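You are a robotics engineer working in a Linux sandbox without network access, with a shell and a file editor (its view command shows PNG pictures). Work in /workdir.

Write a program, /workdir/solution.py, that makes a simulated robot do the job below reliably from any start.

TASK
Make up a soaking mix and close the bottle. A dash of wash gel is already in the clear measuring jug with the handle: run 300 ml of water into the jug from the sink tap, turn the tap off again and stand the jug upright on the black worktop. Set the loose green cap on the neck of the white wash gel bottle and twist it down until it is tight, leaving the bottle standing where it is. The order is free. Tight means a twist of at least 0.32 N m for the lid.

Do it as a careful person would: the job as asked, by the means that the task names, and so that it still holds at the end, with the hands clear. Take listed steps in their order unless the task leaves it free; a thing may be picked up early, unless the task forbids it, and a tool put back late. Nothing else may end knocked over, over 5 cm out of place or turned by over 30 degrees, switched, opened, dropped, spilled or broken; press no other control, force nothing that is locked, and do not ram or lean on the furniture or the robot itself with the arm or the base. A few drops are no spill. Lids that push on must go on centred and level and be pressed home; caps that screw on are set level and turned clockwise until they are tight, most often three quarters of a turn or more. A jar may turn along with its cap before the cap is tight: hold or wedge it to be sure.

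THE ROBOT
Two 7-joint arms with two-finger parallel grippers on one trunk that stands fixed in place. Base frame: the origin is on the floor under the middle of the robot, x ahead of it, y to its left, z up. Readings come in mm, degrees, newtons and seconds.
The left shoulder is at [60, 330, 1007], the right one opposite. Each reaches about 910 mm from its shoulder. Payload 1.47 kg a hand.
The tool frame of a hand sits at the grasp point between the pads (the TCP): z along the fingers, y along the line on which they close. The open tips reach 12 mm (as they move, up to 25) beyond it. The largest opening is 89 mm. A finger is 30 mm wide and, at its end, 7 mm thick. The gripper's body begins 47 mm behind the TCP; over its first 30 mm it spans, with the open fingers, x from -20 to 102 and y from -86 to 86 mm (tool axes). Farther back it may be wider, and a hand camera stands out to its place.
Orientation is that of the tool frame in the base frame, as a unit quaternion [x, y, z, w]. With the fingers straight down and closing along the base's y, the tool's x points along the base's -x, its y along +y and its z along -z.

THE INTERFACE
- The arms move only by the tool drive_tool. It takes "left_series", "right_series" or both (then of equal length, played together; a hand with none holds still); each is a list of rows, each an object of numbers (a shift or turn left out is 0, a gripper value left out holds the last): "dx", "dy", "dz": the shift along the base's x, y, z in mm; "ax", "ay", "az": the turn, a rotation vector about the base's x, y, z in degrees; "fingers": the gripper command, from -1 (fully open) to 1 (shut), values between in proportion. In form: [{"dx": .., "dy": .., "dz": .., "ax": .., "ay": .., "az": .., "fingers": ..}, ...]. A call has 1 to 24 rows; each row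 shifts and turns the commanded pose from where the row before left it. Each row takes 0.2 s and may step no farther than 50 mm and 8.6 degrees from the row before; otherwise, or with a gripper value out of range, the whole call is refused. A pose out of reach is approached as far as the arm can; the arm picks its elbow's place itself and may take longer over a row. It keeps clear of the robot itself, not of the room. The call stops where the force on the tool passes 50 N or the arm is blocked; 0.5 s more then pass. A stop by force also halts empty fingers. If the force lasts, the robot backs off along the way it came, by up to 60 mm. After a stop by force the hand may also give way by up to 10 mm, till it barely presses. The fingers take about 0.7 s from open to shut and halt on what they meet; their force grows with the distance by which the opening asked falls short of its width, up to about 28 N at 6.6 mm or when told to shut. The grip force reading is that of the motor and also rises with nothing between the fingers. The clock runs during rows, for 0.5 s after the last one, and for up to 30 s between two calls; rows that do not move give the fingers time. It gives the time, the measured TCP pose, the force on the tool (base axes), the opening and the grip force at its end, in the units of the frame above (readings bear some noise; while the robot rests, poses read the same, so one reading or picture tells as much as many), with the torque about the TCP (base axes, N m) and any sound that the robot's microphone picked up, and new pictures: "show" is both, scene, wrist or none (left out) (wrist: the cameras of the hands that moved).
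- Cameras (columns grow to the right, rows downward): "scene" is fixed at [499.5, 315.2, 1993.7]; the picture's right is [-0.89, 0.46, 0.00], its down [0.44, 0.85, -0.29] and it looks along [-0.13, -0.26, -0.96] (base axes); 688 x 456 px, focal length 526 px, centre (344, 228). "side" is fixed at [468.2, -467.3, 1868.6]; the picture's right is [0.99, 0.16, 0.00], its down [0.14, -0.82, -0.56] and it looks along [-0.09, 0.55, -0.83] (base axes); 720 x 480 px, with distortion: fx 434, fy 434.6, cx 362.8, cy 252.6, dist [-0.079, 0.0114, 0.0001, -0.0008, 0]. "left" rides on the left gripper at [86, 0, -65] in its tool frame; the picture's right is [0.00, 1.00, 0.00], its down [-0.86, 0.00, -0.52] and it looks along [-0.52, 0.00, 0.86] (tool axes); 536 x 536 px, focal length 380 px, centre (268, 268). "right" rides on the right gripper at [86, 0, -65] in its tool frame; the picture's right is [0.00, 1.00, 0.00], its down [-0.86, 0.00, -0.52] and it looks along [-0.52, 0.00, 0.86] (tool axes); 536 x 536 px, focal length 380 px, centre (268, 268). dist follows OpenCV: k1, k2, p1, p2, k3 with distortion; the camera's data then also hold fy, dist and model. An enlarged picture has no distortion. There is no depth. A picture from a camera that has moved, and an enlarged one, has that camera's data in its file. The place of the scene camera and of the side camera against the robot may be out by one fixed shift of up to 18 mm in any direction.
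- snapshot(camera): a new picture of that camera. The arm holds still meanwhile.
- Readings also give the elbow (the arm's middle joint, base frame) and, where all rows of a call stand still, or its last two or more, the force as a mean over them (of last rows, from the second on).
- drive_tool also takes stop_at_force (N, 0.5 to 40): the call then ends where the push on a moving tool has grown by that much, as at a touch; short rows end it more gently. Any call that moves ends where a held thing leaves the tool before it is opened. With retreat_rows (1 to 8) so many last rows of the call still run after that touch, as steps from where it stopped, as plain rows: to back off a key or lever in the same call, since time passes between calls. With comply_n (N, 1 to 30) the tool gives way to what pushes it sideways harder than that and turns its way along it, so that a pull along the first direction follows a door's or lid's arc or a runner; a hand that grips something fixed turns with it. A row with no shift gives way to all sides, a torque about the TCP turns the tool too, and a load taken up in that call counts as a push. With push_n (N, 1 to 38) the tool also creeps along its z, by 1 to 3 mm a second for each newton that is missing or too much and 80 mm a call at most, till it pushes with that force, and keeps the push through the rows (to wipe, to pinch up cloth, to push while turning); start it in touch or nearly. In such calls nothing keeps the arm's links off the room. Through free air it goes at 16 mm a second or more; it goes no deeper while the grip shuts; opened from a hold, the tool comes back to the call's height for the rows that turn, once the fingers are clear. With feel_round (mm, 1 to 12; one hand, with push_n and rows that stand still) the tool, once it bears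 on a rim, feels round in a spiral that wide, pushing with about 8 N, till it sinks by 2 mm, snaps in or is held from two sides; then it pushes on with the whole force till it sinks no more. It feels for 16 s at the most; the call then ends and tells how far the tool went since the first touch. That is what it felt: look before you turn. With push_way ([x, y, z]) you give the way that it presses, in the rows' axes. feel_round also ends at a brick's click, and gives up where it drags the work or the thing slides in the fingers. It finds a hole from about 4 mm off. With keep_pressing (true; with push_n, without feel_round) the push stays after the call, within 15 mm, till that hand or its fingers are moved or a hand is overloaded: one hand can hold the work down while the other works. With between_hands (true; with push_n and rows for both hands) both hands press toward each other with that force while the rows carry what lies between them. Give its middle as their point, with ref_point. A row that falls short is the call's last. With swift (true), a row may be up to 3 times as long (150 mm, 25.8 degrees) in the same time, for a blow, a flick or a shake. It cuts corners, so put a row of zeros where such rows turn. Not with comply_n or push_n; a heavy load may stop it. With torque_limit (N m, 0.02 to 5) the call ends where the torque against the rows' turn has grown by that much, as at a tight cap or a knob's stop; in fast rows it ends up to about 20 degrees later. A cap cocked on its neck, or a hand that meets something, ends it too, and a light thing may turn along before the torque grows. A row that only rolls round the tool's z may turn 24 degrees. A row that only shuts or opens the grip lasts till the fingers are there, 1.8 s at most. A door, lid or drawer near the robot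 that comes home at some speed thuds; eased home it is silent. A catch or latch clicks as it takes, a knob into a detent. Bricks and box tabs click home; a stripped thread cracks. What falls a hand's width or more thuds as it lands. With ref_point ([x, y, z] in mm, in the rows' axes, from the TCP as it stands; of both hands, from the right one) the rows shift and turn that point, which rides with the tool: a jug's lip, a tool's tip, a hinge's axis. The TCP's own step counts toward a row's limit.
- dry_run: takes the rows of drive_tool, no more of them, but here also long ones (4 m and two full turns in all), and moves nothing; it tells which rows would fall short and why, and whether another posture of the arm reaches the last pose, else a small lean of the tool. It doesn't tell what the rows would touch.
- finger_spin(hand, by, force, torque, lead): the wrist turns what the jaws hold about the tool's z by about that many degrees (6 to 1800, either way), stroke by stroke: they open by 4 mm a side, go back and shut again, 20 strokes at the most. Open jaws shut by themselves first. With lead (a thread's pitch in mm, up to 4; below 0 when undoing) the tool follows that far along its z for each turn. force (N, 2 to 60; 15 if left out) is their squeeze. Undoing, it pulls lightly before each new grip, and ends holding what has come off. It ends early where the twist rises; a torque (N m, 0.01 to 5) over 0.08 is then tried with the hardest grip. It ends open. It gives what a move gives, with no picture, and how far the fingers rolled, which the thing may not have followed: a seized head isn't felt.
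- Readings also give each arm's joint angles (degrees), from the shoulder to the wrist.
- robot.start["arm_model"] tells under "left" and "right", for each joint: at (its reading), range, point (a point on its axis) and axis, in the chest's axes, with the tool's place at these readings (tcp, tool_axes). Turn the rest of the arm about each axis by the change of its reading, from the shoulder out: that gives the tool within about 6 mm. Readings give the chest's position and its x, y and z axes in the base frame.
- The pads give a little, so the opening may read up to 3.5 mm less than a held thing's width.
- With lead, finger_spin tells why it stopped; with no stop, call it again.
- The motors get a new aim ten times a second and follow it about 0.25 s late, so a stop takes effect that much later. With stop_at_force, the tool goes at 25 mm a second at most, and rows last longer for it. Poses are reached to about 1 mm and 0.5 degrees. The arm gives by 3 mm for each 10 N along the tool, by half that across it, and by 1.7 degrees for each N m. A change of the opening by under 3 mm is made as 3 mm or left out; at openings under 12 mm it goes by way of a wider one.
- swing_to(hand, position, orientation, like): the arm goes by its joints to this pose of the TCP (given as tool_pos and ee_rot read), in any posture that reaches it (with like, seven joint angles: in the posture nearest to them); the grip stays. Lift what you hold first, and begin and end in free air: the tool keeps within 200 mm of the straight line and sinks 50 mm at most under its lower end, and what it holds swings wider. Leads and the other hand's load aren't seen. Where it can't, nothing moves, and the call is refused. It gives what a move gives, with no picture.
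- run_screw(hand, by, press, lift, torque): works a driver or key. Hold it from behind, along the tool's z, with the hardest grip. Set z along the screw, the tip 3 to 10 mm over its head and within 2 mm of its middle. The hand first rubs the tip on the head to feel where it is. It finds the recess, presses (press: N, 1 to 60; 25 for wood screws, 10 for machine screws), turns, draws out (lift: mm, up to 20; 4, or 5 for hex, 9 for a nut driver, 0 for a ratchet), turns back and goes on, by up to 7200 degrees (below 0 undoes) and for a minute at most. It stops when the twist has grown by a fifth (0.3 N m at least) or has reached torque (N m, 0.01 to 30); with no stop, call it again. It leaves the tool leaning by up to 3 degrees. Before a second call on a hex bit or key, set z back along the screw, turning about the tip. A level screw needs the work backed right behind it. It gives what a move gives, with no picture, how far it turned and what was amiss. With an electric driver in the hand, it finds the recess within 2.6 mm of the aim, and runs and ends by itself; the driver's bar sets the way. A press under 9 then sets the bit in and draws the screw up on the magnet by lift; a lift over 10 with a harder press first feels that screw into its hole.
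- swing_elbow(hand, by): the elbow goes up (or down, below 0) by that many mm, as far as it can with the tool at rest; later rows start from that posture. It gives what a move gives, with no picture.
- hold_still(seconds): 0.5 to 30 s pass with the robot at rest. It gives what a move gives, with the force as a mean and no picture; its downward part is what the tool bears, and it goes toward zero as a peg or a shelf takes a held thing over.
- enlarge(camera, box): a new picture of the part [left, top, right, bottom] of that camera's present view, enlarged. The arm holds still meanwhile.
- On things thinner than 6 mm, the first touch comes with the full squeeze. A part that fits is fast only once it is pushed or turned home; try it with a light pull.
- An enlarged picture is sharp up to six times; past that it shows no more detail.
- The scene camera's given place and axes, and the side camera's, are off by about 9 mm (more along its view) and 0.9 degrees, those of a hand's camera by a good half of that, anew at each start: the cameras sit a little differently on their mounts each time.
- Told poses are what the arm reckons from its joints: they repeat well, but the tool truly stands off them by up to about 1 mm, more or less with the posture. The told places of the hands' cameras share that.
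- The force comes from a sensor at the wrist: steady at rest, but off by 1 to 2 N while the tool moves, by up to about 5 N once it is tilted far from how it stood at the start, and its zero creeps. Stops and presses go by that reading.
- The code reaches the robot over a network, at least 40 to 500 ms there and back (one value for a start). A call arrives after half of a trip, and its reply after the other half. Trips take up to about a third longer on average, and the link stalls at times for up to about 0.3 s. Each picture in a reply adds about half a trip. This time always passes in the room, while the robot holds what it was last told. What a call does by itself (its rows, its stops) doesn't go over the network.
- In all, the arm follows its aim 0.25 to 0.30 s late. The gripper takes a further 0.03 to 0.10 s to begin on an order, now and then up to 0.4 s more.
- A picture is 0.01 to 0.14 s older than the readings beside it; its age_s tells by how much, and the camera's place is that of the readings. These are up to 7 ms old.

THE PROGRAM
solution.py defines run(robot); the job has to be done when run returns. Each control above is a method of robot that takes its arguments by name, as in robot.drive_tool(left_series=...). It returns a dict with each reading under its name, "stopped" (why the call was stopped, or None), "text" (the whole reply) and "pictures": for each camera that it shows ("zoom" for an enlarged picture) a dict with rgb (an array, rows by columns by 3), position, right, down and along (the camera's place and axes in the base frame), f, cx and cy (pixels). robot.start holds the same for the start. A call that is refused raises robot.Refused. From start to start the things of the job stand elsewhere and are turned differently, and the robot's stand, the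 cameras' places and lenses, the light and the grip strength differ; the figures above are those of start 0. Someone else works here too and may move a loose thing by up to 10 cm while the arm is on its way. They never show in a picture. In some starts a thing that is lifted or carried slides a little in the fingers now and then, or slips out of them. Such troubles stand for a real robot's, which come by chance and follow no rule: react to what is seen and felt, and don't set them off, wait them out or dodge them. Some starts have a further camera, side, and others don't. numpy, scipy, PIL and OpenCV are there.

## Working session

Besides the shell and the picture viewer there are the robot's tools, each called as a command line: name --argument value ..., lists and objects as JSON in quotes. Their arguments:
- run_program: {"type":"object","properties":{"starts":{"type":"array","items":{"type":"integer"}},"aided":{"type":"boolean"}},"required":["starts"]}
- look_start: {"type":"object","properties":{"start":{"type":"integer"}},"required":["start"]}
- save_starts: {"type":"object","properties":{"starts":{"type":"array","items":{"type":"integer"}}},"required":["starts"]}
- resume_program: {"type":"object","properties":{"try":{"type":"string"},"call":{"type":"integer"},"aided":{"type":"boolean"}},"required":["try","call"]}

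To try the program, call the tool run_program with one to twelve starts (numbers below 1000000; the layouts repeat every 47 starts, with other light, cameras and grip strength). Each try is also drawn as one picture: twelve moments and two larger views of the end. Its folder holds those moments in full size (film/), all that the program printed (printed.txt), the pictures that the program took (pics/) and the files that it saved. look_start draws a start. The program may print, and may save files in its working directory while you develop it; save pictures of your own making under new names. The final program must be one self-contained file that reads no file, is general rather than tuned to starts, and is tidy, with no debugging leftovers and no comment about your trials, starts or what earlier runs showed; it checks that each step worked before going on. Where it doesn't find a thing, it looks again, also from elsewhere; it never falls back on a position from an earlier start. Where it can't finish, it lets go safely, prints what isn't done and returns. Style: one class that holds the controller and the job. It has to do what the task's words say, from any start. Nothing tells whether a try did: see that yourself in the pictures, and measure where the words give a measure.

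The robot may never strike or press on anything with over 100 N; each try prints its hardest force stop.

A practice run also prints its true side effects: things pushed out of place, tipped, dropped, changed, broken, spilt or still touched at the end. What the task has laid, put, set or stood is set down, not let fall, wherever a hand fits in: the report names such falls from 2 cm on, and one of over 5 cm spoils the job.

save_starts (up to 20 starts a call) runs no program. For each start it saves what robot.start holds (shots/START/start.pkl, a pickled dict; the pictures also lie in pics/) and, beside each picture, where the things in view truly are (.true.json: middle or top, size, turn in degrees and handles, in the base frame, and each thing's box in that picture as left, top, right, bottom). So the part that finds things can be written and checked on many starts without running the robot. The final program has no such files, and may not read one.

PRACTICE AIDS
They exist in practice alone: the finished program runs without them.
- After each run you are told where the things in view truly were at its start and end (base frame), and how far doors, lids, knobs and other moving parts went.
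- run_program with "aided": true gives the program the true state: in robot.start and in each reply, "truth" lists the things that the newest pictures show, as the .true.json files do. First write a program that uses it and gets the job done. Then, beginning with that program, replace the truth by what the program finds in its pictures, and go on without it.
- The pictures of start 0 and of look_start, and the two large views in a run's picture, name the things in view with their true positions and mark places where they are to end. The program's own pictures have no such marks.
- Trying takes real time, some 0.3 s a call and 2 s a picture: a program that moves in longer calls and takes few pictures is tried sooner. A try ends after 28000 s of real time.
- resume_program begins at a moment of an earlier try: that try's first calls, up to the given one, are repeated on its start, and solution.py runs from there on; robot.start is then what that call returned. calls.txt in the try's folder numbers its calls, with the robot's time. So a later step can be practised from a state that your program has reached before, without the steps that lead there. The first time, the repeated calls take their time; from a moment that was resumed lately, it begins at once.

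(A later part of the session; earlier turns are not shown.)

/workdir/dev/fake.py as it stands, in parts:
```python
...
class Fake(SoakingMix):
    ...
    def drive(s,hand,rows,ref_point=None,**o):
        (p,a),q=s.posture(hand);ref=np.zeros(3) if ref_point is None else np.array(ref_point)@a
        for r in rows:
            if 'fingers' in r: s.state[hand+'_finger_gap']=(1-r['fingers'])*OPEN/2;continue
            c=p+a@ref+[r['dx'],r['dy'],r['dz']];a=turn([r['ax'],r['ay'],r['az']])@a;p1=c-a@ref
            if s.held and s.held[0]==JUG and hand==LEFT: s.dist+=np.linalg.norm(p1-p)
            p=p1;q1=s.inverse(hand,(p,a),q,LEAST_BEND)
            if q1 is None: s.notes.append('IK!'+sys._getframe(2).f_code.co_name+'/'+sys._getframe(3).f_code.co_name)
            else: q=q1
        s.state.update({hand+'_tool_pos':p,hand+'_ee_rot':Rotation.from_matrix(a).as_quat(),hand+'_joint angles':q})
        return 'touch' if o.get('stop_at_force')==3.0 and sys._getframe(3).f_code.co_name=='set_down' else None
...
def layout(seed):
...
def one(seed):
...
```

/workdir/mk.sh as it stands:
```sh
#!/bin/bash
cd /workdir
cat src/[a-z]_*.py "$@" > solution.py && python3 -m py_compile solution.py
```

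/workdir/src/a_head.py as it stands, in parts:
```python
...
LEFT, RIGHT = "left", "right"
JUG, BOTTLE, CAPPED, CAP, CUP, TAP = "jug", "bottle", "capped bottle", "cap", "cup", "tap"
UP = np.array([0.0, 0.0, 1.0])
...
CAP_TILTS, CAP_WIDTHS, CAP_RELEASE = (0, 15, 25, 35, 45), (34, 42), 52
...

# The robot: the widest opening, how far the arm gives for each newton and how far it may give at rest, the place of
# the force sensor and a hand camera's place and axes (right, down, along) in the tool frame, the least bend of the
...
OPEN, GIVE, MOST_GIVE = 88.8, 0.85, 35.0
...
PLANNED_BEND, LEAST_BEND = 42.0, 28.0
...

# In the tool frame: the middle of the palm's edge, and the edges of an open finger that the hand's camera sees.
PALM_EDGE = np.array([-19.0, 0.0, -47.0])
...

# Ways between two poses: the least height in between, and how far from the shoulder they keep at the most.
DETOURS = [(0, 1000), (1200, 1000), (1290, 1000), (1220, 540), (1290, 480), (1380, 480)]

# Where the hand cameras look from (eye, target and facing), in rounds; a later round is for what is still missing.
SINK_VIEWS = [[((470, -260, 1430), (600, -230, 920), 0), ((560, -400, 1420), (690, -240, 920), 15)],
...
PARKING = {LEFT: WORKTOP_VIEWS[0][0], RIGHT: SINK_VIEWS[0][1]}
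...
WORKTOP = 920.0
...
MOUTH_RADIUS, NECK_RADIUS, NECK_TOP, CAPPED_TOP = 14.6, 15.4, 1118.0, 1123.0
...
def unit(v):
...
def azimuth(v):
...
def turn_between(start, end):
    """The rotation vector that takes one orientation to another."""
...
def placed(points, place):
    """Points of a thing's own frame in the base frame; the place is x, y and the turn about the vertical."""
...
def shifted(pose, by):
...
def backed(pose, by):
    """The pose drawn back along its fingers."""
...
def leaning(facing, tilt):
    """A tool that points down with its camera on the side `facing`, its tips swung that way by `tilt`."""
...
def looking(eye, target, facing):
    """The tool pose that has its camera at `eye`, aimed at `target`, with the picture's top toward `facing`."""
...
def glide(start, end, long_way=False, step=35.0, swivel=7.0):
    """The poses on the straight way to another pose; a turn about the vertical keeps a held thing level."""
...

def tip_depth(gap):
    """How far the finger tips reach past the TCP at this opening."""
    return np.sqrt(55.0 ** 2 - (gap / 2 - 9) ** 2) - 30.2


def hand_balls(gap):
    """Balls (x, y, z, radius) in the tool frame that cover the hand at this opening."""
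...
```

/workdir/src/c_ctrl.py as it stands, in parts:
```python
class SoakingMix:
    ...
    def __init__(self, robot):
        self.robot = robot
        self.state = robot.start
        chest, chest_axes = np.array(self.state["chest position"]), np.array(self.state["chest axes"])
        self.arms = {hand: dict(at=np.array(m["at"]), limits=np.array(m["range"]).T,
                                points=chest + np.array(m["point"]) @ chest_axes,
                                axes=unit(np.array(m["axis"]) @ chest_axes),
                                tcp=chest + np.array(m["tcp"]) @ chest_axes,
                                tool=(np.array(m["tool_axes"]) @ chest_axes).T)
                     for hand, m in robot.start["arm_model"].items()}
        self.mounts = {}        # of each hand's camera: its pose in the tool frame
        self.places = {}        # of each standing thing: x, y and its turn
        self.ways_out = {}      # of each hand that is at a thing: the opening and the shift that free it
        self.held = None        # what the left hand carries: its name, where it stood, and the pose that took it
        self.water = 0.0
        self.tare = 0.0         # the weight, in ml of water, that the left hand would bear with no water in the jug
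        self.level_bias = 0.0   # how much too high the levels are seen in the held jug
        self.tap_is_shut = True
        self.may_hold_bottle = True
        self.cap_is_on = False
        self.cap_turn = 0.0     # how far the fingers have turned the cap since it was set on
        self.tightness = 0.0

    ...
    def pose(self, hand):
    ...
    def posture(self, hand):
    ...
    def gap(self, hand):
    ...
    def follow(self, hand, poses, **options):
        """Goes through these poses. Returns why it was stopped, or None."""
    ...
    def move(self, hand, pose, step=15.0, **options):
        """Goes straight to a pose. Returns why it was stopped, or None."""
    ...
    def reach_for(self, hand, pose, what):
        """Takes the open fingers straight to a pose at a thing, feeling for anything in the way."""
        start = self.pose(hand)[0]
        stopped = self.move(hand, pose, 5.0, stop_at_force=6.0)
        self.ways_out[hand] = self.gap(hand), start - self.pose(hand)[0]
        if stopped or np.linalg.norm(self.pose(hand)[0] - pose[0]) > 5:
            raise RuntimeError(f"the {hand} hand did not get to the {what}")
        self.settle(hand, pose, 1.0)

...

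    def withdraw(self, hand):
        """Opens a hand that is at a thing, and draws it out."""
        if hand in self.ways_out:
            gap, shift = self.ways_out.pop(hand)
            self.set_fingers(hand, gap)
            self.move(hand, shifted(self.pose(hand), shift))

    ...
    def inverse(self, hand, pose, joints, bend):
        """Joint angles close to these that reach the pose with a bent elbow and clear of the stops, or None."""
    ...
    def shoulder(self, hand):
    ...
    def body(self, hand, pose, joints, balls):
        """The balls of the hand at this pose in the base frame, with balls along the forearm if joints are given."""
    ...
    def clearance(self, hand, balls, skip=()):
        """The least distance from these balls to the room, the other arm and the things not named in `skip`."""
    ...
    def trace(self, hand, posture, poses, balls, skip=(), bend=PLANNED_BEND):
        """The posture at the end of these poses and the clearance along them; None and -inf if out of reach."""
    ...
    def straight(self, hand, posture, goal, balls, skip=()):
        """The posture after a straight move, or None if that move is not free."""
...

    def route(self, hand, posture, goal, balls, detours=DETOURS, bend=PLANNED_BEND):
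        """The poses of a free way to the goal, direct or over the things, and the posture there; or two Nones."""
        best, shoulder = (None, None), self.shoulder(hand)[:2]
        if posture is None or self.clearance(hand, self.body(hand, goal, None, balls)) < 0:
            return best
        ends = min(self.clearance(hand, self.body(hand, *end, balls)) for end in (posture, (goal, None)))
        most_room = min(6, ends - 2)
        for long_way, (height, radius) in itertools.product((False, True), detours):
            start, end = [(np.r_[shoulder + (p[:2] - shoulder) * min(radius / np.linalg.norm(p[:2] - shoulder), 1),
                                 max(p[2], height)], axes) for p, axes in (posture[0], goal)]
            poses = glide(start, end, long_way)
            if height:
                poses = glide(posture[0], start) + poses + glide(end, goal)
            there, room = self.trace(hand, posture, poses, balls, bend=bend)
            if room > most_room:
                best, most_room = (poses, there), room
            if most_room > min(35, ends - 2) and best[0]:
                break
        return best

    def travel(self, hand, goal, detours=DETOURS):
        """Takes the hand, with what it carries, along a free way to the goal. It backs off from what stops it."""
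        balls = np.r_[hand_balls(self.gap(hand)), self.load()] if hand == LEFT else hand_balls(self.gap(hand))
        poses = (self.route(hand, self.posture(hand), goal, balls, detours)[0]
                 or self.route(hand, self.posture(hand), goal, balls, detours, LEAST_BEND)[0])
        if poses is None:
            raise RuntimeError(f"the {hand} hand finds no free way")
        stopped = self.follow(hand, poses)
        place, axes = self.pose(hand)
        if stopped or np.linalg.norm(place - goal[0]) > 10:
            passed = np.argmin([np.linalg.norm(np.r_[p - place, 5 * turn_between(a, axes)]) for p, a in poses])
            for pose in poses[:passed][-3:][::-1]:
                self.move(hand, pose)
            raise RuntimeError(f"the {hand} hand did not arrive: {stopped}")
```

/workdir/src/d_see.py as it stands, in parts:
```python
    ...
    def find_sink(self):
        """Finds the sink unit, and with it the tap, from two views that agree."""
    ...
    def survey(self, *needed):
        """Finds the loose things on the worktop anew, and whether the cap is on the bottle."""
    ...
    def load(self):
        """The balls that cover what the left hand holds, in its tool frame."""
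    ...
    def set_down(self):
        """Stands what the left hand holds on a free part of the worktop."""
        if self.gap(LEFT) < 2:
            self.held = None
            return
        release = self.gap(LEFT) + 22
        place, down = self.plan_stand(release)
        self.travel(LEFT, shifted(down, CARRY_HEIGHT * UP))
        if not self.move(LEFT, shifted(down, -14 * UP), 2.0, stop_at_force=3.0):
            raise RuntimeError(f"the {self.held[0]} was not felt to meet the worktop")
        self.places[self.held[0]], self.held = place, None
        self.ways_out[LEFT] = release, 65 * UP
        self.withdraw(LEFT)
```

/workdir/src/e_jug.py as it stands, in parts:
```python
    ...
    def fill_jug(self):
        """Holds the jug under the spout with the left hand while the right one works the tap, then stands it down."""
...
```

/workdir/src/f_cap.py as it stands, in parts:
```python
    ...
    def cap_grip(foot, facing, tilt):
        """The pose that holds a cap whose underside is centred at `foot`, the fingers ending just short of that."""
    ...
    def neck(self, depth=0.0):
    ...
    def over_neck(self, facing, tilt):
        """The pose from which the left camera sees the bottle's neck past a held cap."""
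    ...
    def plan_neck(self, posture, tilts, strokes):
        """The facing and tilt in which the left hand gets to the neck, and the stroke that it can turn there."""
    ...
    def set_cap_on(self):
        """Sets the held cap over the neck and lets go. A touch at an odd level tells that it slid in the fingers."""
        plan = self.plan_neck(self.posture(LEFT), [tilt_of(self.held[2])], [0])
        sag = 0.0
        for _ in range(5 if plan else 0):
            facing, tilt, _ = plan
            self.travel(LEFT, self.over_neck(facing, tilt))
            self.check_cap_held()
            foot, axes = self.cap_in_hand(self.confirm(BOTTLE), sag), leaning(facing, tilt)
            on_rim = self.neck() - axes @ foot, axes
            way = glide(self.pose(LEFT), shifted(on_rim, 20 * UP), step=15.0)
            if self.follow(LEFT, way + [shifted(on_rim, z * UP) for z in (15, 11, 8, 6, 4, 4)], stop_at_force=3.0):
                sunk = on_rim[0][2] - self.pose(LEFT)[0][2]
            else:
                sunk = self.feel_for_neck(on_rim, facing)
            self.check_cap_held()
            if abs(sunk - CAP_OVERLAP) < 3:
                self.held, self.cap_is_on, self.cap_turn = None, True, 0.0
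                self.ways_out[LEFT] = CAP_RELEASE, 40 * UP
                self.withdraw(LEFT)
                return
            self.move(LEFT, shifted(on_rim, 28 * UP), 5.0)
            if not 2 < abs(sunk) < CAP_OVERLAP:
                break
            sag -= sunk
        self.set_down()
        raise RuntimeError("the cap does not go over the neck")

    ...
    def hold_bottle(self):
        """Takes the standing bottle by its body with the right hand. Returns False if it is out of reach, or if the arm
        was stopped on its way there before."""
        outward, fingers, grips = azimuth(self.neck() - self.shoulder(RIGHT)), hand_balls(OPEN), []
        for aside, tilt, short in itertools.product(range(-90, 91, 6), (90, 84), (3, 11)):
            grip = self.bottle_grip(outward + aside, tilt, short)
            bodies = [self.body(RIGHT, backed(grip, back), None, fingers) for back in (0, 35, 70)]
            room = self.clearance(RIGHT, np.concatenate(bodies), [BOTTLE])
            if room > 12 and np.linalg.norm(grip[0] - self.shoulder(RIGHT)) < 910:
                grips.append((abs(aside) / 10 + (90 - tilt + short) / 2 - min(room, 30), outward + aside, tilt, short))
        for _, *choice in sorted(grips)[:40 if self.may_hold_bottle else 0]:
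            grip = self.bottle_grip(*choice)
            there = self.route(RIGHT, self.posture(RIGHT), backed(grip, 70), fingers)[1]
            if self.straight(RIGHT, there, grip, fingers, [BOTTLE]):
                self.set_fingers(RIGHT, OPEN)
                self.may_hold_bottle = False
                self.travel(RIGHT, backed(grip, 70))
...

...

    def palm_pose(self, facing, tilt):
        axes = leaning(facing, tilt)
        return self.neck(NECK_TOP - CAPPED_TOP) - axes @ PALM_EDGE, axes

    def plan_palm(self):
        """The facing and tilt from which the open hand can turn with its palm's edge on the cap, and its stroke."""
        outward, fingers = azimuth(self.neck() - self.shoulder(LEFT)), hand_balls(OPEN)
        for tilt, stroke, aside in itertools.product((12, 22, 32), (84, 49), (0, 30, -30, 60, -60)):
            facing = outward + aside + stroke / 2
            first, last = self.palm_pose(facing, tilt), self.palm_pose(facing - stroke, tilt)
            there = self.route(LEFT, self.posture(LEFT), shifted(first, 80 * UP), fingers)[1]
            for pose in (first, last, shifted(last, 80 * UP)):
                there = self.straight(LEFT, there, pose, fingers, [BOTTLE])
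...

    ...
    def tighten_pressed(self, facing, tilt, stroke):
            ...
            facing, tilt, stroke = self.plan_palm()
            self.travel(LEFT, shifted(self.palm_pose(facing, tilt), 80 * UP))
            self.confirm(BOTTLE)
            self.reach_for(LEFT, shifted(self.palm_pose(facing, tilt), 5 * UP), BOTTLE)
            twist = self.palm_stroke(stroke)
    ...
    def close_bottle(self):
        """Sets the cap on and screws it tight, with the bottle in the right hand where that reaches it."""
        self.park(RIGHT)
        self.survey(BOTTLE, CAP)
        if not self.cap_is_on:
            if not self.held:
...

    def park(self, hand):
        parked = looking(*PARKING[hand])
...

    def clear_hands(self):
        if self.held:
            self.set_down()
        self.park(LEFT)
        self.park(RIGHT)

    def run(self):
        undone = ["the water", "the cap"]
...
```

```bash
cd /workdir && cat > /tmp/sub.py <<'E'
def sub(f,a,b,n=1):
    p='/workdir/'+(f if '/' in f else 'src/'+f);s=open(p).read();assert s.count(a)>=1,(f,a);open(p,'w').write(s.replace(a,b) if n==0 else s.replace(a,b,n))
def between(f,a,b,new):
    p='/workdir/'+(f if '/' in f else 'src/'+f);s=open(p).read();i=s.index(a);j=len(s) if b is None else s.index(b,i);open(p,'w').write(s[:i]+new+s[j:])
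E
python3 - <<'E'
exec(open('/tmp/sub.py').read())
sub('c_ctrl.py','''        self.ways_out = {}      # of each hand that is at a thing: the opening and the shift that free it
''','''        self.ways_out = {}      # of each hand that is at a thing: the opening and the shift (tool axes) that free it
        self.ways_back = {}     # of each hand: the poses of its last way, in reverse
''')
sub('c_ctrl.py','''        self.ways_out[hand] = self.gap(hand), start - self.pose(hand)[0]
''','''        self.note_way_out(hand, self.gap(hand), start - self.pose(hand)[0])
''')
sub('c_ctrl.py','''    def withdraw(self, hand):''','''    def note_way_out(self, hand, gap, shift):
        self.ways_out[hand] = gap, shift @ self.pose(hand)[1]

    def withdraw(self, hand):''')
sub('c_ctrl.py','self.move(hand, shifted(self.pose(hand), shift))','self.move(hand, shifted(self.pose(hand), self.pose(hand)[1] @ shift))')
between('c_ctrl.py','    def travel(',None,'''    def way_back(self, hand, goal, balls):
        """The poses of the hand's last way in reverse, if that leads to the goal and is free."""
        poses = self.ways_back.get(hand)
        if not poses or np.linalg.norm(poses[-1][0] - goal[0]) > 10:
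            return None
        poses = glide(self.pose(hand), poses[0]) + poses[1:]
        return poses if self.trace(hand, self.posture(hand), poses, balls, bend=LEAST_BEND)[1] > 0 else None

    def travel(self, hand, goal, detours=DETOURS):
        """Takes the hand, with what it carries, along a free way to the goal. If it is stopped, it goes back."""
        balls = np.r_[hand_balls(self.gap(hand)), self.load()] if hand == LEFT else hand_balls(self.gap(hand))
        poses = (self.route(hand, self.posture(hand), goal, balls, detours)[0]
                 or self.route(hand, self.posture(hand), goal, balls, detours, LEAST_BEND)[0]
                 or self.way_back(hand, goal, balls))
        if poses is None:
            raise RuntimeError(f"the {hand} hand finds no free way")
        back = self.ways_back[hand] = poses[::-1] + [self.pose(hand)]
        stopped = self.follow(hand, poses)
        place, axes = self.pose(hand)
        if stopped or np.linalg.norm(place - goal[0]) > 10:
            nearest = np.argmin([np.linalg.norm(np.r_[p - place, 5 * turn_between(a, axes)]) for p, a in back])
            self.follow(hand, glide((place, axes), back[nearest]) + back[nearest + 1:])
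            raise RuntimeError(f"the {hand} hand did not arrive: {stopped}")
''')
sub('d_see.py','self.ways_out[LEFT] = release, 65 * UP','self.note_way_out(LEFT, release, 65 * UP)')
sub('f_cap.py','self.ways_out[LEFT] = CAP_RELEASE, 40 * UP','self.note_way_out(LEFT, CAP_RELEASE, 40 * UP)')
sub('f_cap.py','''    def palm_pose(self, facing, tilt):
        axes = leaning(facing, tilt)
        return self.neck(NECK_TOP - CAPPED_TOP) - axes @ PALM_EDGE, axes
''','''    def palm_pose(self, facing, tilt):
        """The pose that has the palm's edge just over the middle of the cap."""
        axes = leaning(facing, tilt)
        return self.neck(NECK_TOP - CAPPED_TOP - 5) - axes @ PALM_EDGE, axes
''')
sub('f_cap.py','itertools.product((12, 22, 32), (84, 49), (0, 30, -30, 60, -60))','itertools.product((12, 22, 32, 42), (84, 49), (0, 30, -30, 60, -60))')
sub('f_cap.py','shifted(first, 80 * UP), fingers)[1]\n            for pose in (first, last, shifted(last, 80 * UP)):','backed(first, 75), fingers)[1]\n            for pose in (first, last, backed(last, 75)):')
sub('f_cap.py','self.travel(LEFT, shifted(self.palm_pose(facing, tilt), 80 * UP))','self.travel(LEFT, backed(self.palm_pose(facing, tilt), 75))')
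sub('f_cap.py','self.reach_for(LEFT, shifted(self.palm_pose(facing, tilt), 5 * UP), BOTTLE)','self.reach_for(LEFT, self.palm_pose(facing, tilt), BOTTLE)')
E
./mk.sh && cat > /tmp/dbg.py <<'E'
import sys;sys.argv=['x'];__name__='m'
exec(open('/workdir/dev/fake.py').read())
np.set_printoptions(precision=0,suppress=True,linewidth=160)
for seed in (47,92,106,66): print(one(seed))
seed=50
s=Fake(layout(seed),seed%20);s.find_sink();s.fill_jug();s.clear_hands();s.survey();print(s.places)
foot,fingers=placed((0,0,WORKTOP),s.places[CAP]),hand_balls(58);out=azimuth(foot-s.shoulder(LEFT))
for tilt in CAP_TILTS:
    r=[]
    for aside in range(-165,181,15):
        g=s.cap_grip(foot,out+aside,tilt);c=s.clearance(LEFT,s.body(LEFT,g,None,fingers),[CAP,WORKTOP])
        t='%d:%.0f'%(aside,c)
        if c>8:
            ab=s.route(LEFT,s.posture(LEFT),backed(g,60),fingers)[1];t+='R' if ab else '-'
            if ab: t+='S' if s.straight(LEFT,ab,g,fingers,[CAP,WORKTOP]) else '-';t+='N' if s.plan_neck(ab,[tilt],[0]) else '-'
        r.append(t)
    print(tilt,*r)
E
OMP_NUM_THREADS=1 python3 /tmp/dbg.py
```

```text
(47, {'tap': [740, -176], 'cap': [520, 400], 'jug': [540, 106, 90], 'bot': [608, 340], 'cup': [761, 283]}, ['jug t40', 'cap t0', 'turn t0 s100', 'held'], ['clear_hands: the right hand finds no free way'], 1177, 1.8)
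(92, {'tap': [790, -226], 'cap': [570, 350], 'jug': [420, 91, -60], 'bot': [393, 422], 'cup': [552, 75]}, ['jug t40', 'cap t0', 'turn t0 s100', 'held'], ['clear_hands: the right hand finds no free way'], 1217, 1.8)
(106, {'tap': [790, -176], 'cap': [570, 400], 'jug': [553, 88, -150], 'bot': [382, 402], 'cup': [681, 354]}, ['jug t40', 'cap t0', 'turn t0 s100', 'held'], ['clear_hands: the right hand finds no free way'], 847, 2.3)
(66, {'tap': [840, -176], 'cap': [620, 400], 'jug': [659, 88, 59], 'bot': [758, 389], 'cup': [837, 183]}, ['jug t40', 'cap t25', 'turn t35 s70', 'palm t32 s84 R1003'], [], 1192, 6.7)
{'tap': array([ 840., -176.,    0.]), 'cap': array([620., 400.,   0.]), 'bottle': array([513., 380.,   0.]), 'cup': array([611., 268.,   0.]), 'jug': array([780., 184., 169.])}
0 -165:-22 -150:-6 -135:18- -120:20- -105:6 -90:-1 -75:2 -60:13RS- -45:23- -30:22- -15:16- 0:13- 15:14- 30:19- 45:24- 60:20- 75:6 90:-1 105:2 120:13- 135:23- 150:5 165:-19 180:-22
15 -165:-10 -150:2 -135:19- -120:35- -105:19- -90:4 -75:-3 -60:0 -45:-0 -30:-3 -15:-7 0:-13 15:-10 30:-3 45:-2 60:3 75:-3 90:-0 105:12RS- 120:28RS- 135:26RS- 150:9RS- 165:-5 180:-13
25 -165:9- -150:15- -135:25- -120:36- -105:28- -90:10- -75:-3 -60:-7 -45:-10 -30:-21 -15:-29 0:-39 15:-35 30:-23 45:-15 60:-5 75:-6 90:4 105:20RS- 120:34RS- 135:25- 150:19- 165:11- 180:7
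35 -165:33- -150:35- -135:39- -120:38- -105:35- -90:20- -75:1 -60:-12 -45:-11 -30:-32 -15:-40 0:-52 15:-52 30:-40 45:-20 60:-13 75:-6 90:1 105:14RS- 120:21- 135:15- 150:19- 165:33- 180:32-
45 -165:58- -150:53- -135:46- -120:40- -105:37- -90:29- -75:7 -60:-12 -45:-13 -30:-32 -15:-40 0:-50 15:-46 30:-40 45:-20 60:-13 75:-19 90:-19 105:2 120:8- 135:7 150:19- 165:38- 180:58-
```

```bash
cd /workdir && cat > /tmp/dbg.py <<'E'
import sys;sys.argv=['x'];__name__='m'
exec(open('/workdir/dev/fake.py').read())
np.set_printoptions(precision=0,suppress=True,linewidth=160)
def spy(s):
    t=s.trace
    def tr(h,p,poses,b,skip=(),bend=42):
        q=p[1]
        for i,x in enumerate(poses):
            q1=s.inverse(h,x,q,bend)
            if q1 is None: print(' fail',i,len(poses),x[0],q);break
            q=q1
        r=t(h,p,poses,b,skip,bend)
        if r[0]: print(' room %.0f'%r[1],q)
        return r
    s.trace=tr
for seed in (47,92):
    s=Fake(layout(seed),seed%20);s.find_sink();s.fill_jug();s.clear_hands();print(s.posture(RIGHT)[1]);s.close_bottle();s.park(LEFT)
    print(s.ways_back[RIGHT][-1][0],looking(*PARKING[RIGHT])[0]);spy(s);s.way_back(RIGHT,looking(*PARKING[RIGHT]),hand_balls(OPEN))
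seed=50
s=Fake(layout(seed),seed%20);s.find_sink();s.fill_jug();s.clear_hands();s.survey()
foot,fingers=placed((0,0,WORKTOP),s.places[CAP]),hand_balls(58);out=azimuth(foot-s.shoulder(LEFT))
g=s.cap_grip(foot,out+120,15);ab=s.route(LEFT,s.posture(LEFT),backed(g,60),fingers)[1];print(ab[1],s.posture(LEFT)[1])
spy(s);s.route(LEFT,ab,s.over_neck(out,15),fingers);print('t0')
s.route(LEFT,s.posture(LEFT),backed(s.cap_grip(foot,out+45,0),60),fingers,DETOURS[:3])
E
OMP_NUM_THREADS=1 python3 /tmp/dbg.py
```

```text
[  7. -21. -19. 100.  27.  60. -27.]
[ 547. -377. 1315.] [ 547. -377. 1315.]
 fail 24 26 [ 547. -377. 1315.] [ 146.  -11. -163.   54. -147.  -76.  154.]
[  6. -21. -18. 100.  27.  61. -27.]
[ 547. -377. 1315.] [ 547. -377. 1315.]
 fail 28 33 [ 504. -319. 1380.] [ 147.  -11. -153.   39. -151.  -84.  162.]
[ -7.  28.   9.  72. -16.  90. 130.] [ 26. -32.   6. 101.  -2.  75.  13.]
 room -15 [ -7. -24.   1. 110.   0.  79.   1.]
 fail 3 25 [ 630.  387. 1136.] [ -4.  35.   9.  46. -17. 109. 126.]
 fail 3 31 [ 630.  387. 1133.] [ -4.  34.   9.  47. -17. 109. 126.]
 fail 4 27 [ 607.  384. 1159.] [ -4.  31.   9.  47. -17. 111. 126.]
 fail 5 31 [ 569.  380. 1196.] [ -5.  25.   9.  50. -17. 114. 125.]
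 fail 4 35 [ 588.  382. 1177.] [ -5.  28.   9.  49. -17. 112. 126.]
 fail 6 35 [ 597.  384. 1042.] [ -7.  28.   4.  65.  -6. 101. 165.]
 fail 3 42 [ 630.  387. 1136.] [ -4.  35.   9.  46. -17. 109. 126.]
 fail 3 48 [ 630.  387. 1133.] [ -4.  34.   9.  47. -17. 109. 126.]
 fail 4 44 [ 607.  384. 1159.] [ -4.  31.   9.  47. -17. 111. 126.]
 fail 5 48 [ 569.  380. 1196.] [ -5.  25.   9.  50. -17. 114. 125.]
 fail 4 52 [ 588.  382. 1177.] [ -5.  28.   9.  49. -17. 112. 126.]
t0
 room -6 [  1.  18. -10.  88.   3.  74.  43.]
 fail 12 19 [ 620.  400. 1200.] [  1.  24.  -9.  44.   2. 110.  40.]
 fail 9 22 [ 562.  329. 1297.] [  9.  12.  -4.  47.  -6. 111.  31.]
 fail 21 42 [ 510.  266. 1154.] [  37.   19.  -44.   63.   17.  120. -165.]
 fail 15 49 [ 471.  218. 1275.] [  31.   17.  -47.   47.   40.  132. -107.]
 fail 13 52 [ 460.  205. 1309.] [ 35.  12. -46.  49.  40. 128. -89.]
```

```bash
cd /workdir && python3 - <<'E'
exec(open('/tmp/sub.py').read())
sub('c_ctrl.py','''        self.ways_back = {}     # of each hand: the poses of its last way, in reverse
''','')
between('a_head.py','# Ways between two poses','# Where the hand cameras','''# The least heights of the ways between two poses.
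DETOURS = (0, 1200, 1290, 1380)

''')
between('a_head.py','# The robot: the widest','# In the tool frame','''# The robot: the widest opening, how far the arm gives for each newton and how far it may give at rest, and in the
# tool frame the place of the force sensor and a hand camera's place and axes (right, down, along).
OPEN, GIVE, MOST_GIVE = 88.8, 0.85, 35.0
SENSOR_PLACE = np.array([0.0, 0.0, -165.0])
CAMERA_PLACE = np.array([86.0, 0.0, -65.0])
CAMERA_AXES = np.array([[0.0, 1.0, 0.0], [-0.856, 0.0, -0.517], [-0.517, 0.0, 0.856]]).T

# The arm: the least bend of the elbow in a plan and in a move, the wrist's place behind and beside the TCP and its
# easy reach, and balls that cover the forearm (from the wrist toward the elbow, sideways, radius).
PLANNED_BEND, LEAST_BEND = 42.0, 28.0
WRIST_BEHIND, WRIST_BESIDE, WRIST_REACH = 247.0, 76.0, 628.0
FOREARM = np.array([(along, 0, 50) for along in range(0, 343, 57)] + [(along, 50, 50) for along in (0, 60, 120)])

''')
between('c_ctrl.py','    def route(',None,'''    def within_reach(self, hand, pose):
        """The pose, drawn toward the shoulder as far as it takes to keep the elbow bent."""
        arm = backed(pose, WRIST_BEHIND)[0] - self.shoulder(hand)
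        x, y, z = arm @ pose[1]
        return shifted(pose, -unit(arm) * max(np.hypot(np.hypot(x, y) - WRIST_BESIDE, z) - WRIST_REACH, 0))

    def route(self, hand, posture, goal, balls, detours=DETOURS, bend=PLANNED_BEND):
        """The poses of a free way to the goal, direct or over the things, and the posture there; or two Nones."""
        best = None, None
        if posture is None or self.clearance(hand, self.body(hand, goal, None, balls)) < 0:
            return best
        ends = min(self.clearance(hand, self.body(hand, *end, balls)) for end in (posture, (goal, None)))
        most_room = min(6, ends - 2)
        for long_way, height in itertools.product((False, True), detours):
            start, end = [shifted(pose, UP * max(height - pose[0][2], 0)) for pose in (posture[0], goal)]
            poses = glide(start, end, long_way)
            if height:
                poses = glide(posture[0], start) + poses + glide(end, goal)
                poses = thinned([posture[0]] + [self.within_reach(hand, pose) for pose in poses] + [goal])
            there, room = self.trace(hand, posture, poses, balls, bend=bend)
            if room > most_room:
                best, most_room = (poses, there), room
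            if most_room > min(35, ends - 2) and best[0]:
                break
        return best

    def travel(self, hand, goal, detours=DETOURS):
        """Takes the hand, with what it carries, along a free way to the goal. If it is stopped, it goes back."""
        balls = np.r_[hand_balls(self.gap(hand)), self.load()] if hand == LEFT else hand_balls(self.gap(hand))
        poses = (self.route(hand, self.posture(hand), goal, balls, detours)[0]
                 or self.route(hand, self.posture(hand), goal, balls, detours, LEAST_BEND)[0])
        if poses is None:
            raise RuntimeError(f"the {hand} hand finds no free way")
        back = poses[::-1] + [self.pose(hand)]
        stopped = self.follow(hand, poses)
        if stopped or np.linalg.norm(self.pose(hand)[0] - goal[0]) > 10:
            nearest = np.argmin([rows_apart(self.pose(hand), pose) for pose in back])
            self.follow(hand, thinned([self.pose(hand)] + back[nearest:]))
            raise RuntimeError(f"the {hand} hand did not arrive: {stopped}")
''')
sub('a_head.py','''def tip_depth(gap):''','''def rows_apart(start, end):
    """The distance between two poses, in the longest steps that a row may take with some margin."""
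    return max(np.linalg.norm(end[0] - start[0]) / 44, np.linalg.norm(turn_between(start[1], end[1])) / 8)


def thinned(poses):
    """The way from the first pose through the others, in steps that are neither too long nor needlessly short."""
    way = poses[:1]
    for pose, following in zip(poses[1:], poses[2:] + [None]):
        if following is None or rows_apart(way[-1], following) > 1:
            way += [pose] if rows_apart(way[-1], pose) <= 1 else glide(way[-1], pose)
    return way[1:]


def tip_depth(gap):''')
sub('f_cap.py','''        self.park(RIGHT)
        self.survey(BOTTLE, CAP)
''','''        self.survey(BOTTLE, CAP)
''')
between('f_cap.py','    def park(','    def run(','''    def clear_hands(self):
        if self.held:
            self.set_down()
        for hand in (LEFT, RIGHT):
            self.travel(hand, looking(*PARKING[hand]))

''')
sub('f_cap.py','''            if self.straight(RIGHT, there, grip, fingers, [BOTTLE]):
''','''            if self.straight(RIGHT, there, grip, fingers, [BOTTLE]) and self.route(RIGHT, there, parked, fingers)[0]:
''')
sub('f_cap.py','''        for _, *choice in sorted(grips)[:40 if''','''        parked = looking(*PARKING[RIGHT])
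        for _, *choice in sorted(grips)[:40 if''')
sub('dev/fake.py','''            c=p+a@ref+''','''            assert np.linalg.norm([r['dx'],r['dy'],r['dz']])<50 and np.linalg.norm([r['ax'],r['ay'],r['az']])<8.6,r
            c=p+a@ref+''')
E
./mk.sh && OMP_NUM_THREADS=1 timeout 570 python3 dev/fake.py 0 160 2>&1 | cut -c1-420
```

```text
[('jug t40', 160), ('turn t0 s100', 98), ('held', 92), ('cap t0', 80), ('cap t15', 41), ('palm t12 s84', 40), ('cap t25', 28), ('turn t15 s100', 23), ('turn t25 s70', 15), ('palm t22 s49', 8), ('palm t22 s84', 7), ('cap t35', 7), ('palm t32 s84', 6), ('turn t15 s70', 6), ('turn t25 s45', 5), ('turn t25 s100', 5), ('turn t35 s70', 5), ('cap t45', 4), ('palm t12 s49', 4), ('turn t45 s45', 2), ('turn t15 s45', 1), ('pal
dist [ 810.7  963.  1460.4 1917. ] cpu [ 3.6  8.8 31.5]
5 {'tap': [840, -176], 'cap': [620, 400], 'jug': [783, 82, 65], 'bot': [735, 198], 'cup': [885, 351]} ['jug t40', 'cap t25', 'turn t25 s45', 'palm t32 s84 R857'] [] 987 11.4
25 {'tap': [790, -276], 'cap': [570, 300], 'jug': [437, 15, 96], 'bot': [701, 153], 'cup': [799, 62]} ['jug t40', 'cap t25', 'turn t25 s70', 'palm t22 s49 R803'] [] 878 9.8
38 {'tap': [740, -226], 'cap': [520, 350], 'jug': [437, 167, 48], 'bot': [656, 66], 'cup': [766, 203]} ['jug t40', 'cap t25', 'turn t25 s100', 'palm t22 s84 R717'] [] 895 8.6
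46 {'tap': [790, -176], 'cap': [570, 400], 'jug': [420, 125, 44], 'bot': [707, 136], 'cup': [748, 326]} ['jug t40', 'cap t25', 'turn t25 s70', 'palm t22 s49 R798'] [] 827 9.6
88 {'tap': [790, -276], 'cap': [570, 300], 'jug': [497, 156, 18], 'bot': [718, 136], 'cup': [647, 255]} ['jug t40', 'cap t35', 'turn t25 s45', 'palm t32 s84 R807'] [] 1013 12.6
95 {'tap': [790, -226], 'cap': [570, 350], 'jug': [571, 114, 147], 'bot': [429, 461], 'cup': [768, 173]} ['jug t40', 'cap t0', 'turn t0 s100', 'palm t12 s84 R873'] [] 858 5.9
103 {'tap': [790, -276], 'cap': [570, 300], 'jug': [477, 6, 130], 'bot': [680, 44], 'cup': [635, 196]} ['jug t40', 'cap t25', 'turn t25 s45', 'palm t32 s84 R725'] [] 826 10.4
113 {'tap': [740, -276], 'cap': [520, 300], 'jug': [399, -1, 40], 'bot': [491, 434], 'cup': [654, 68]} ['jug t40', 'cap t0', 'turn t0 s100', 'palm t12 s84 R877'] [] 778 5.7
116 {'tap': [740, -276], 'cap': [520, 300], 'jug': [462, 72, -66], 'bot': [392, 413], 'cup': [800, 30]} ['jug t40', 'cap t0', 'turn t0 s100', 'palm t12 s84 R815'] [] 795 5.6
123 {'tap': [740, -176], 'cap': [520, 400], 'jug': [361, 114, -114], 'bot': [392, 452], 'cup': [795, 196]} ['jug t40', 'cap t0', 'turn t0 s100', 'palm t12 s84 R850'] [] 811 5.8
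132 {'tap': [840, -276], 'cap': [620, 300], 'jug': [520, 125, -106], 'bot': [763, 2], 'cup': [840, 185]} ['jug t40', 'cap t45', 'turn t45 s45'] ['close_bottle: the palm does not get onto the cap', 'Not done: the cap'] 907 31.5
141 {'tap': [790, -176], 'cap': [570, 400], 'jug': [473, 121, -126], 'bot': [725, 225], 'cup': [669, 369]} ['jug t40', 'cap t25', 'turn t25 s70', 'palm t22 s49 R867'] [] 901 10.9
146 {'tap': [840, -176], 'cap': [620, 400], 'jug': [588, 156, -58], 'bot': [747, 168], 'cup': [627, 312]} ['jug t40', 'cap t35', 'turn t45 s45', 'palm t42 s49 R849'] [] 808 13.6
147 {'tap': [740, -176], 'cap': [520, 400], 'jug': [713, 80, 146], 'bot': [347, 499], 'cup': [716, 219]} ['jug t40', 'cap t0', 'turn t0 s100', 'palm t12 s84 R877'] [] 911 6.3
149 {'tap': [740, -276], 'cap': [520, 300], 'jug': [611, 63, 127], 'bot': [380, 413], 'cup': [734, 52]} ['jug t40', 'cap t0', 'turn t0 s100', 'palm t12 s84 R810'] [] 881 6.4
155 {'tap': [740, -276], 'cap': [520, 300], 'jug': [477, 35, -33], 'bot': [602, 34], 'cup': [547, 131]} ['jug t40', 'cap t15', 'turn t15 s70', 'palm t12 s49 R654'] [] 811 6.7
```

```bash
cd /workdir && ./mk.sh dev/log.py
```

```text
(no output)
```

run_program --starts '[47,48,49,50,62,63,64,66,4,54,57,53]' --aided true

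```text
start 47: the program ran to its end; ended at 321 s after 207 calls; force stops 0; side effects: none; picture: runs/028_start47/film.png
truly, at the start (base frame, mm): measuring jug middle [523.0, 69.0, 985.0], turned 83.0 degrees; wash gel bottle middle [402.0, 340.0, 1019.0], turned 64.0 degrees; dosing cup middle [563.0, 200.0, 955.0], turned -90.0 degrees; lid middle [520.0, 350.0, 928.0], turned -90.0 degrees
truly, at the end (base frame, mm): measuring jug middle [707.0, 150.0, 985.0], turned 120.0 degrees; wash gel bottle middle [402.0, 339.0, 1019.0], turned 64.0 degrees; lid middle [402.0, 339.0, 1114.0], turned 10.0 degrees; sink tap middle [724.0, -283.0, 997.0], turned to -0.0 degrees (shut 0.0, open 50.0); laundry soap bar middle [755.0, -385.0, 969.0], turned -95.0 degrees; soap dish middle [755.0, -375.0, 935.0], turned -98.0 degrees; dosing cup middle [563.0, 200.0, 955.0], turned -90.0 degrees
truly, parts that move: sink tap turns from 0 (shut) to 50 (open) degrees: -0 at the start, -0 to 7.6 on the way, -0 at the end
Water in the jug: 297 ml. Twist on the cap: 0.42 N m.

start 48: the program ran to its end; ended at 332 s after 251 calls; force stops 0; side effects: none; picture: runs/028_start48/film.png
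truly, at the start (base frame, mm): measuring jug middle [577.0, 69.0, 985.0], turned -10.0 degrees; black worktop top [630.0, 650.0, 920.0], turned -90.0 degrees; wash gel bottle middle [588.0, 476.0, 1019.0], turned 172.0 degrees
truly, at the end (base frame, mm): measuring jug middle [601.0, 130.0, 985.0], turned 13.0 degrees; black worktop top [630.0, 650.0, 920.0], turned -90.0 degrees; wash gel bottle middle [588.0, 478.0, 1019.0], turned 159.0 degrees; lid middle [588.0, 478.0, 1114.0], turned -3.0 degrees; sink tap middle [774.0, -283.0, 997.0], turned to -0.0 degrees (shut 0.0, open 50.0); laundry soap bar middle [805.0, -385.0, 969.0], turned -95.0 degrees
truly, parts that move: sink tap turns from 0 (shut) to 50 (open) degrees: -0 at the start, -0 to 7.9 on the way, -0 at the end
Water in the jug: 295 ml. Twist on the cap: 0.41 N m.

start 49: the program ran to its end; ended at 272 s after 214 calls; force stops 0; side effects: none; picture: runs/028_start49/film.png
truly, at the start (base frame, mm): measuring jug middle [519.0, 112.0, 985.0], turned -168.0 degrees; wash gel bottle middle [578.0, 263.0, 1019.0], turned 19.0 degrees; lid middle [570.0, 350.0, 928.0], turned -90.0 degrees
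truly, at the end (base frame, mm): measuring jug middle [635.0, 140.0, 985.0], turned 164.0 degrees; wash gel bottle middle [578.0, 262.0, 1019.0], turned 19.0 degrees; lid middle [578.0, 262.0, 1114.0], turned 44.0 degrees; sink tap middle [774.0, -283.0, 997.0], turned to -0.0 degrees (shut 0.0, open 50.0); laundry soap bar middle [805.0, -385.0, 969.0], turned -95.0 degrees
truly, parts that move: sink tap turns from 0 (shut) to 50 (open) degrees: -0 at the start, -0 to 8.4 on the way, -0 at the end
Water in the jug: 298 ml. Twist on the cap: 0.46 N m.

start 50: the program ran to its end; ended at 359 s after 214 calls; force stops 0; side effects: none; picture: runs/028_start50/film.png
truly, at the start (base frame, mm): measuring jug middle [508.0, 117.0, 985.0], turned 59.0 degrees; black worktop top [580.0, 700.0, 920.0], turned -90.0 degrees; wash gel bottle middle [625.0, 461.0, 1019.0], turned 72.0 degrees
truly, at the end (base frame, mm): measuring jug middle [640.0, 201.0, 985.0], turned 94.0 degrees; black worktop top [580.0, 700.0, 920.0], turned -90.0 degrees; wash gel bottle middle [626.0, 463.0, 1019.0], turned 53.0 degrees; lid middle [626.0, 463.0, 1114.0], turned 11.0 degrees; sink tap middle [724.0, -233.0, 997.0], turned to -0.0 degrees (shut 0.0, open 50.0); laundry soap bar middle [755.0, -335.0, 969.0], turned -95.0 degrees; soap dish middle [755.0, -325.0, 935.0], turned -98.0 degrees; navy iron plug middle [700.0, 260.0, 1606.0], turned -20.0 degrees
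truly, parts that move: sink tap turns from 0 (shut) to 50 (open) degrees: -0 at the start, -0 to 8.4 on the way, -0 at the end
Water in the jug: 334 ml. Twist on the cap: 0.39 N m.

start 62: the program ran to its end; ended at 263 s after 204 calls; force stops 0; side effects: none; picture: runs/028_start62/film.png
truly, at the start (base frame, mm): measuring jug middle [786.0, -1.0, 985.0], turned 97.0 degrees; black worktop top [680.0, 600.0, 920.0], turned -90.0 degrees; wash gel bottle middle [475.0, 213.0, 1019.0], turned 44.0 degrees
truly, at the end (base frame, mm): measuring jug middle [616.0, 106.0, 985.0], turned 124.0 degrees; black worktop top [680.0, 600.0, 920.0], turned -90.0 degrees; wash gel bottle middle [474.0, 215.0, 1019.0], turned 43.0 degrees; lid middle [474.0, 215.0, 1114.0], turned -3.0 degrees; sink tap middle [824.0, -333.0, 997.0], turned to 0.0 degrees (shut 0.0, open 50.0)
truly, parts that move: sink tap turns from 0 (shut) to 50 (open) degrees: -0 at the start, -0 to 8.1 on the way, 0 at the end
Water in the jug: 304 ml. Twist on the cap: 0.44 N m.

start 63: the program ran to its end; ended at 305 s after 215 calls; force stops 0; side effects: none; picture: runs/028_start63/film.png
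truly, at the start (base frame, mm): measuring jug middle [468.0, 177.0, 985.0], turned -87.0 degrees; black worktop top [580.0, 600.0, 920.0], turned -90.0 degrees; wash gel bottle middle [600.0, 263.0, 1019.0], turned -64.0 degrees; lid middle [520.0, 300.0, 928.0], turned -90.0 degrees; dosing cup middle [589.0, 150.0, 955.0], turned -90.0 degrees
truly, at the end (base frame, mm): measuring jug middle [742.0, 76.0, 985.0], turned -16.0 degrees; black worktop top [580.0, 600.0, 920.0], turned -90.0 degrees; wash gel bottle middle [601.0, 264.0, 1019.0], turned -64.0 degrees; lid middle [601.0, 264.0, 1114.0], turned 3.0 degrees; sink tap middle [724.0, -333.0, 997.0], turned to 0.0 degrees (shut 0.0, open 50.0); laundry soap bar middle [755.0, -435.0, 969.0], turned -95.0 degrees; soap dish middle [755.0, -425.0, 935.0], turned -98.0 degrees
truly, parts that move: sink tap turns from 0 (shut) to 50 (open) degrees: -0 at the start, -0 to 7.1 on the way, 0 at the end
Water in the jug: 293 ml. Twist on the cap: 0.54 N m.

start 64: the program ran to its end; ended at 296 s after 193 calls; force stops 0; side effects: none; picture: runs/028_start64/film.png
truly, at the start (base frame, mm): measuring jug middle [441.0, -11.0, 985.0], turned -11.0 degrees; black worktop top [630.0, 600.0, 920.0], turned -90.0 degrees; wash gel bottle middle [461.0, 306.0, 1019.0], turned 161.0 degrees
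truly, at the end (base frame, mm): measuring jug middle [552.0, 91.0, 985.0], turned 15.0 degrees; black worktop top [630.0, 600.0, 920.0], turned -90.0 degrees; wash gel bottle middle [460.0, 305.0, 1019.0], turned 160.0 degrees; lid middle [460.0, 305.0, 1114.0], turned 40.0 degrees; sink tap middle [774.0, -333.0, 997.0], turned to 0.0 degrees (shut 0.0, open 50.0); laundry soap bar middle [805.0, -435.0, 969.0], turned -95.0 degrees
truly, parts that move: sink tap turns from 0 (shut) to 50 (open) degrees: -0 at the start, -0 to 8 on the way, 0 at the end
Water in the jug: 305 ml. Twist on the cap: 0.46 N m.

start 66: the program ran to its end; ended at 698 s after 536 calls; force stops 0; side effects: none; picture: runs/028_start66/film.png
truly, at the start (base frame, mm): measuring jug middle [385.0, -4.0, 985.0], turned 175.0 degrees; wash gel bottle middle [491.0, 144.0, 1019.0], turned 153.0 degrees
truly, at the end (base frame, mm): measuring jug middle [717.0, 324.0, 985.0], turned 174.0 degrees; wash gel bottle middle [491.0, 144.0, 1019.0], turned 153.0 degrees; sink tap middle [724.0, -333.0, 997.0], turned to 0.0 degrees (shut 0.0, open 50.0); laundry soap bar middle [755.0, -435.0, 969.0], turned -95.0 degrees; lid middle [477.0, 321.0, 928.0], turned 50.0 degrees; soap dish middle [755.0, -425.0, 935.0], turned -98.0 degrees
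truly, parts that move: sink tap turns from 0 (shut) to 50 (open) degrees: -0 at the start, -0 to 7.8 on the way, 0 at the end
close_bottle: the left hand did not arrive: stopped in row 10 (left hand): the held thing left the tool; the commanded pose is now the measured one
close_bottle: the cap has slipped from the fingers
close_bottle: the cap does not go over the neck
close_bottle: the cap does not go over the neck
close_bottle: the left hand did not arrive: stopped in row 10 (left hand): the held thing left the tool; the commanded pose is now the measured one
close_bottle: the cap has slipped from the fingers
close_bottle: the cap does not go over the neck
close_bottle: the cap does not go over the neck
Water in the jug: 296 ml. Twist on the cap: 0.00 N m.
Not done: the cap

start 4: the program ran to its end; ended at 295 s after 211 calls; force stops 0; side effects: none; picture: runs/028_start4/film.png
truly, at the start (base frame, mm): measuring jug middle [579.0, 36.0, 985.0], turned 37.0 degrees; black worktop top [680.0, 600.0, 920.0], turned -90.0 degrees; wash gel bottle middle [508.0, 296.0, 1019.0], turned -175.0 degrees
truly, at the end (base frame, mm): measuring jug middle [591.0, 99.0, 985.0], turned 61.0 degrees; black worktop top [680.0, 600.0, 920.0], turned -90.0 degrees; wash gel bottle middle [508.0, 297.0, 1019.0], turned -176.0 degrees; lid middle [508.0, 297.0, 1114.0], turned 37.0 degrees; sink tap middle [824.0, -333.0, 997.0], turned to 0.0 degrees (shut 0.0, open 50.0)
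truly, parts that move: sink tap turns from 0 (shut) to 50 (open) degrees: -0 at the start, -0 to 8.1 on the way, 0 at the end
Water in the jug: 300 ml. Twist on the cap: 0.48 N m.

start 54: the program ran to its end; ended at 286 s after 210 calls; force stops 0; side effects: none; picture: runs/028_start54/film.png
truly, at the start (base frame, mm): measuring jug middle [353.0, 121.0, 985.0], turned 87.0 degrees; black worktop top [580.0, 600.0, 920.0], turned -90.0 degrees; wash gel bottle middle [435.0, 445.0, 1019.0], turned -15.0 degrees
truly, at the end (base frame, mm): measuring jug middle [476.0, 100.0, 985.0], turned 110.0 degrees; black worktop top [580.0, 600.0, 920.0], turned -90.0 degrees; wash gel bottle middle [435.0, 444.0, 1019.0], turned -16.0 degrees; lid middle [435.0, 444.0, 1114.0], turned 29.0 degrees; sink tap middle [724.0, -333.0, 997.0], turned to -0.0 degrees (shut 0.0, open 50.0); laundry soap bar middle [755.0, -435.0, 969.0], turned -95.0 degrees; soap dish middle [755.0, -425.0, 935.0], turned -98.0 degrees
truly, parts that move: sink tap turns from 0 (shut) to 50 (open) degrees: -0 at the start, -0 to 7.5 on the way, -0 at the end
Water in the jug: 296 ml. Twist on the cap: 0.48 N m.

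start 57: the program ran to its end; ended at 276 s after 211 calls; force stops 0; side effects: none; picture: runs/028_start57/film.png
truly, at the start (base frame, mm): measuring jug middle [573.0, 5.0, 985.0], turned 120.0 degrees; wash gel bottle middle [546.0, 389.0, 1019.0], turned 57.0 degrees; lid middle [570.0, 300.0, 928.0], turned -90.0 degrees
truly, at the end (base frame, mm): measuring jug middle [525.0, 95.0, 985.0], turned 137.0 degrees; wash gel bottle middle [547.0, 389.0, 1019.0], turned 57.0 degrees; lid middle [547.0, 389.0, 1114.0], turned -149.0 degrees; sink tap middle [774.0, -333.0, 997.0], turned to 0.1 degrees (shut 0.0, open 50.0); laundry soap bar middle [805.0, -435.0, 969.0], turned -95.0 degrees
truly, parts that move: sink tap turns from 0 (shut) to 50 (open) degrees: -0 at the start, -0 to 8.6 on the way, 0.1 at the end
Water in the jug: 299 ml. Twist on the cap: 0.54 N m.

start 53: the program ran to its end; ended at 327 s after 219 calls; force stops 0; side effects: none; picture: runs/028_start53/film.png
truly, at the start (base frame, mm): measuring jug middle [610.0, 104.0, 985.0], turned -96.0 degrees; black worktop top [630.0, 700.0, 920.0], turned -90.0 degrees; wash gel bottle middle [699.0, 413.0, 1019.0], turned 37.0 degrees; tumble dryer power key middle [354.0, 223.0, 808.0], slid to -0.0 (shut 0.0, open 3.0); lid middle [570.0, 400.0, 928.0], turned -90.0 degrees
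truly, at the end (base frame, mm): measuring jug middle [472.0, 555.0, 985.0], turned 28.0 degrees; black worktop top [630.0, 700.0, 920.0], turned -90.0 degrees; wash gel bottle middle [701.0, 421.0, 1019.0], turned 8.0 degrees; lid middle [701.0, 421.0, 1114.0], turned -47.0 degrees; sink tap middle [774.0, -233.0, 997.0], turned to -0.0 degrees (shut 0.0, open 50.0); laundry soap bar middle [805.0, -335.0, 969.0], turned -95.0 degrees
truly, parts that move: tumble dryer power key slides from 0 (shut) to 3 (open) mm: -0 at the start, -0 to -0 on the way, -0 at the end; sink tap turns from 0 (shut) to 50 (open) degrees: -0 at the start, -0 to 8 on the way, -0 at the end
close_bottle: the cap does not go over the neck
Water in the jug: 295 ml. Twist on the cap: 0.40 N m.
```

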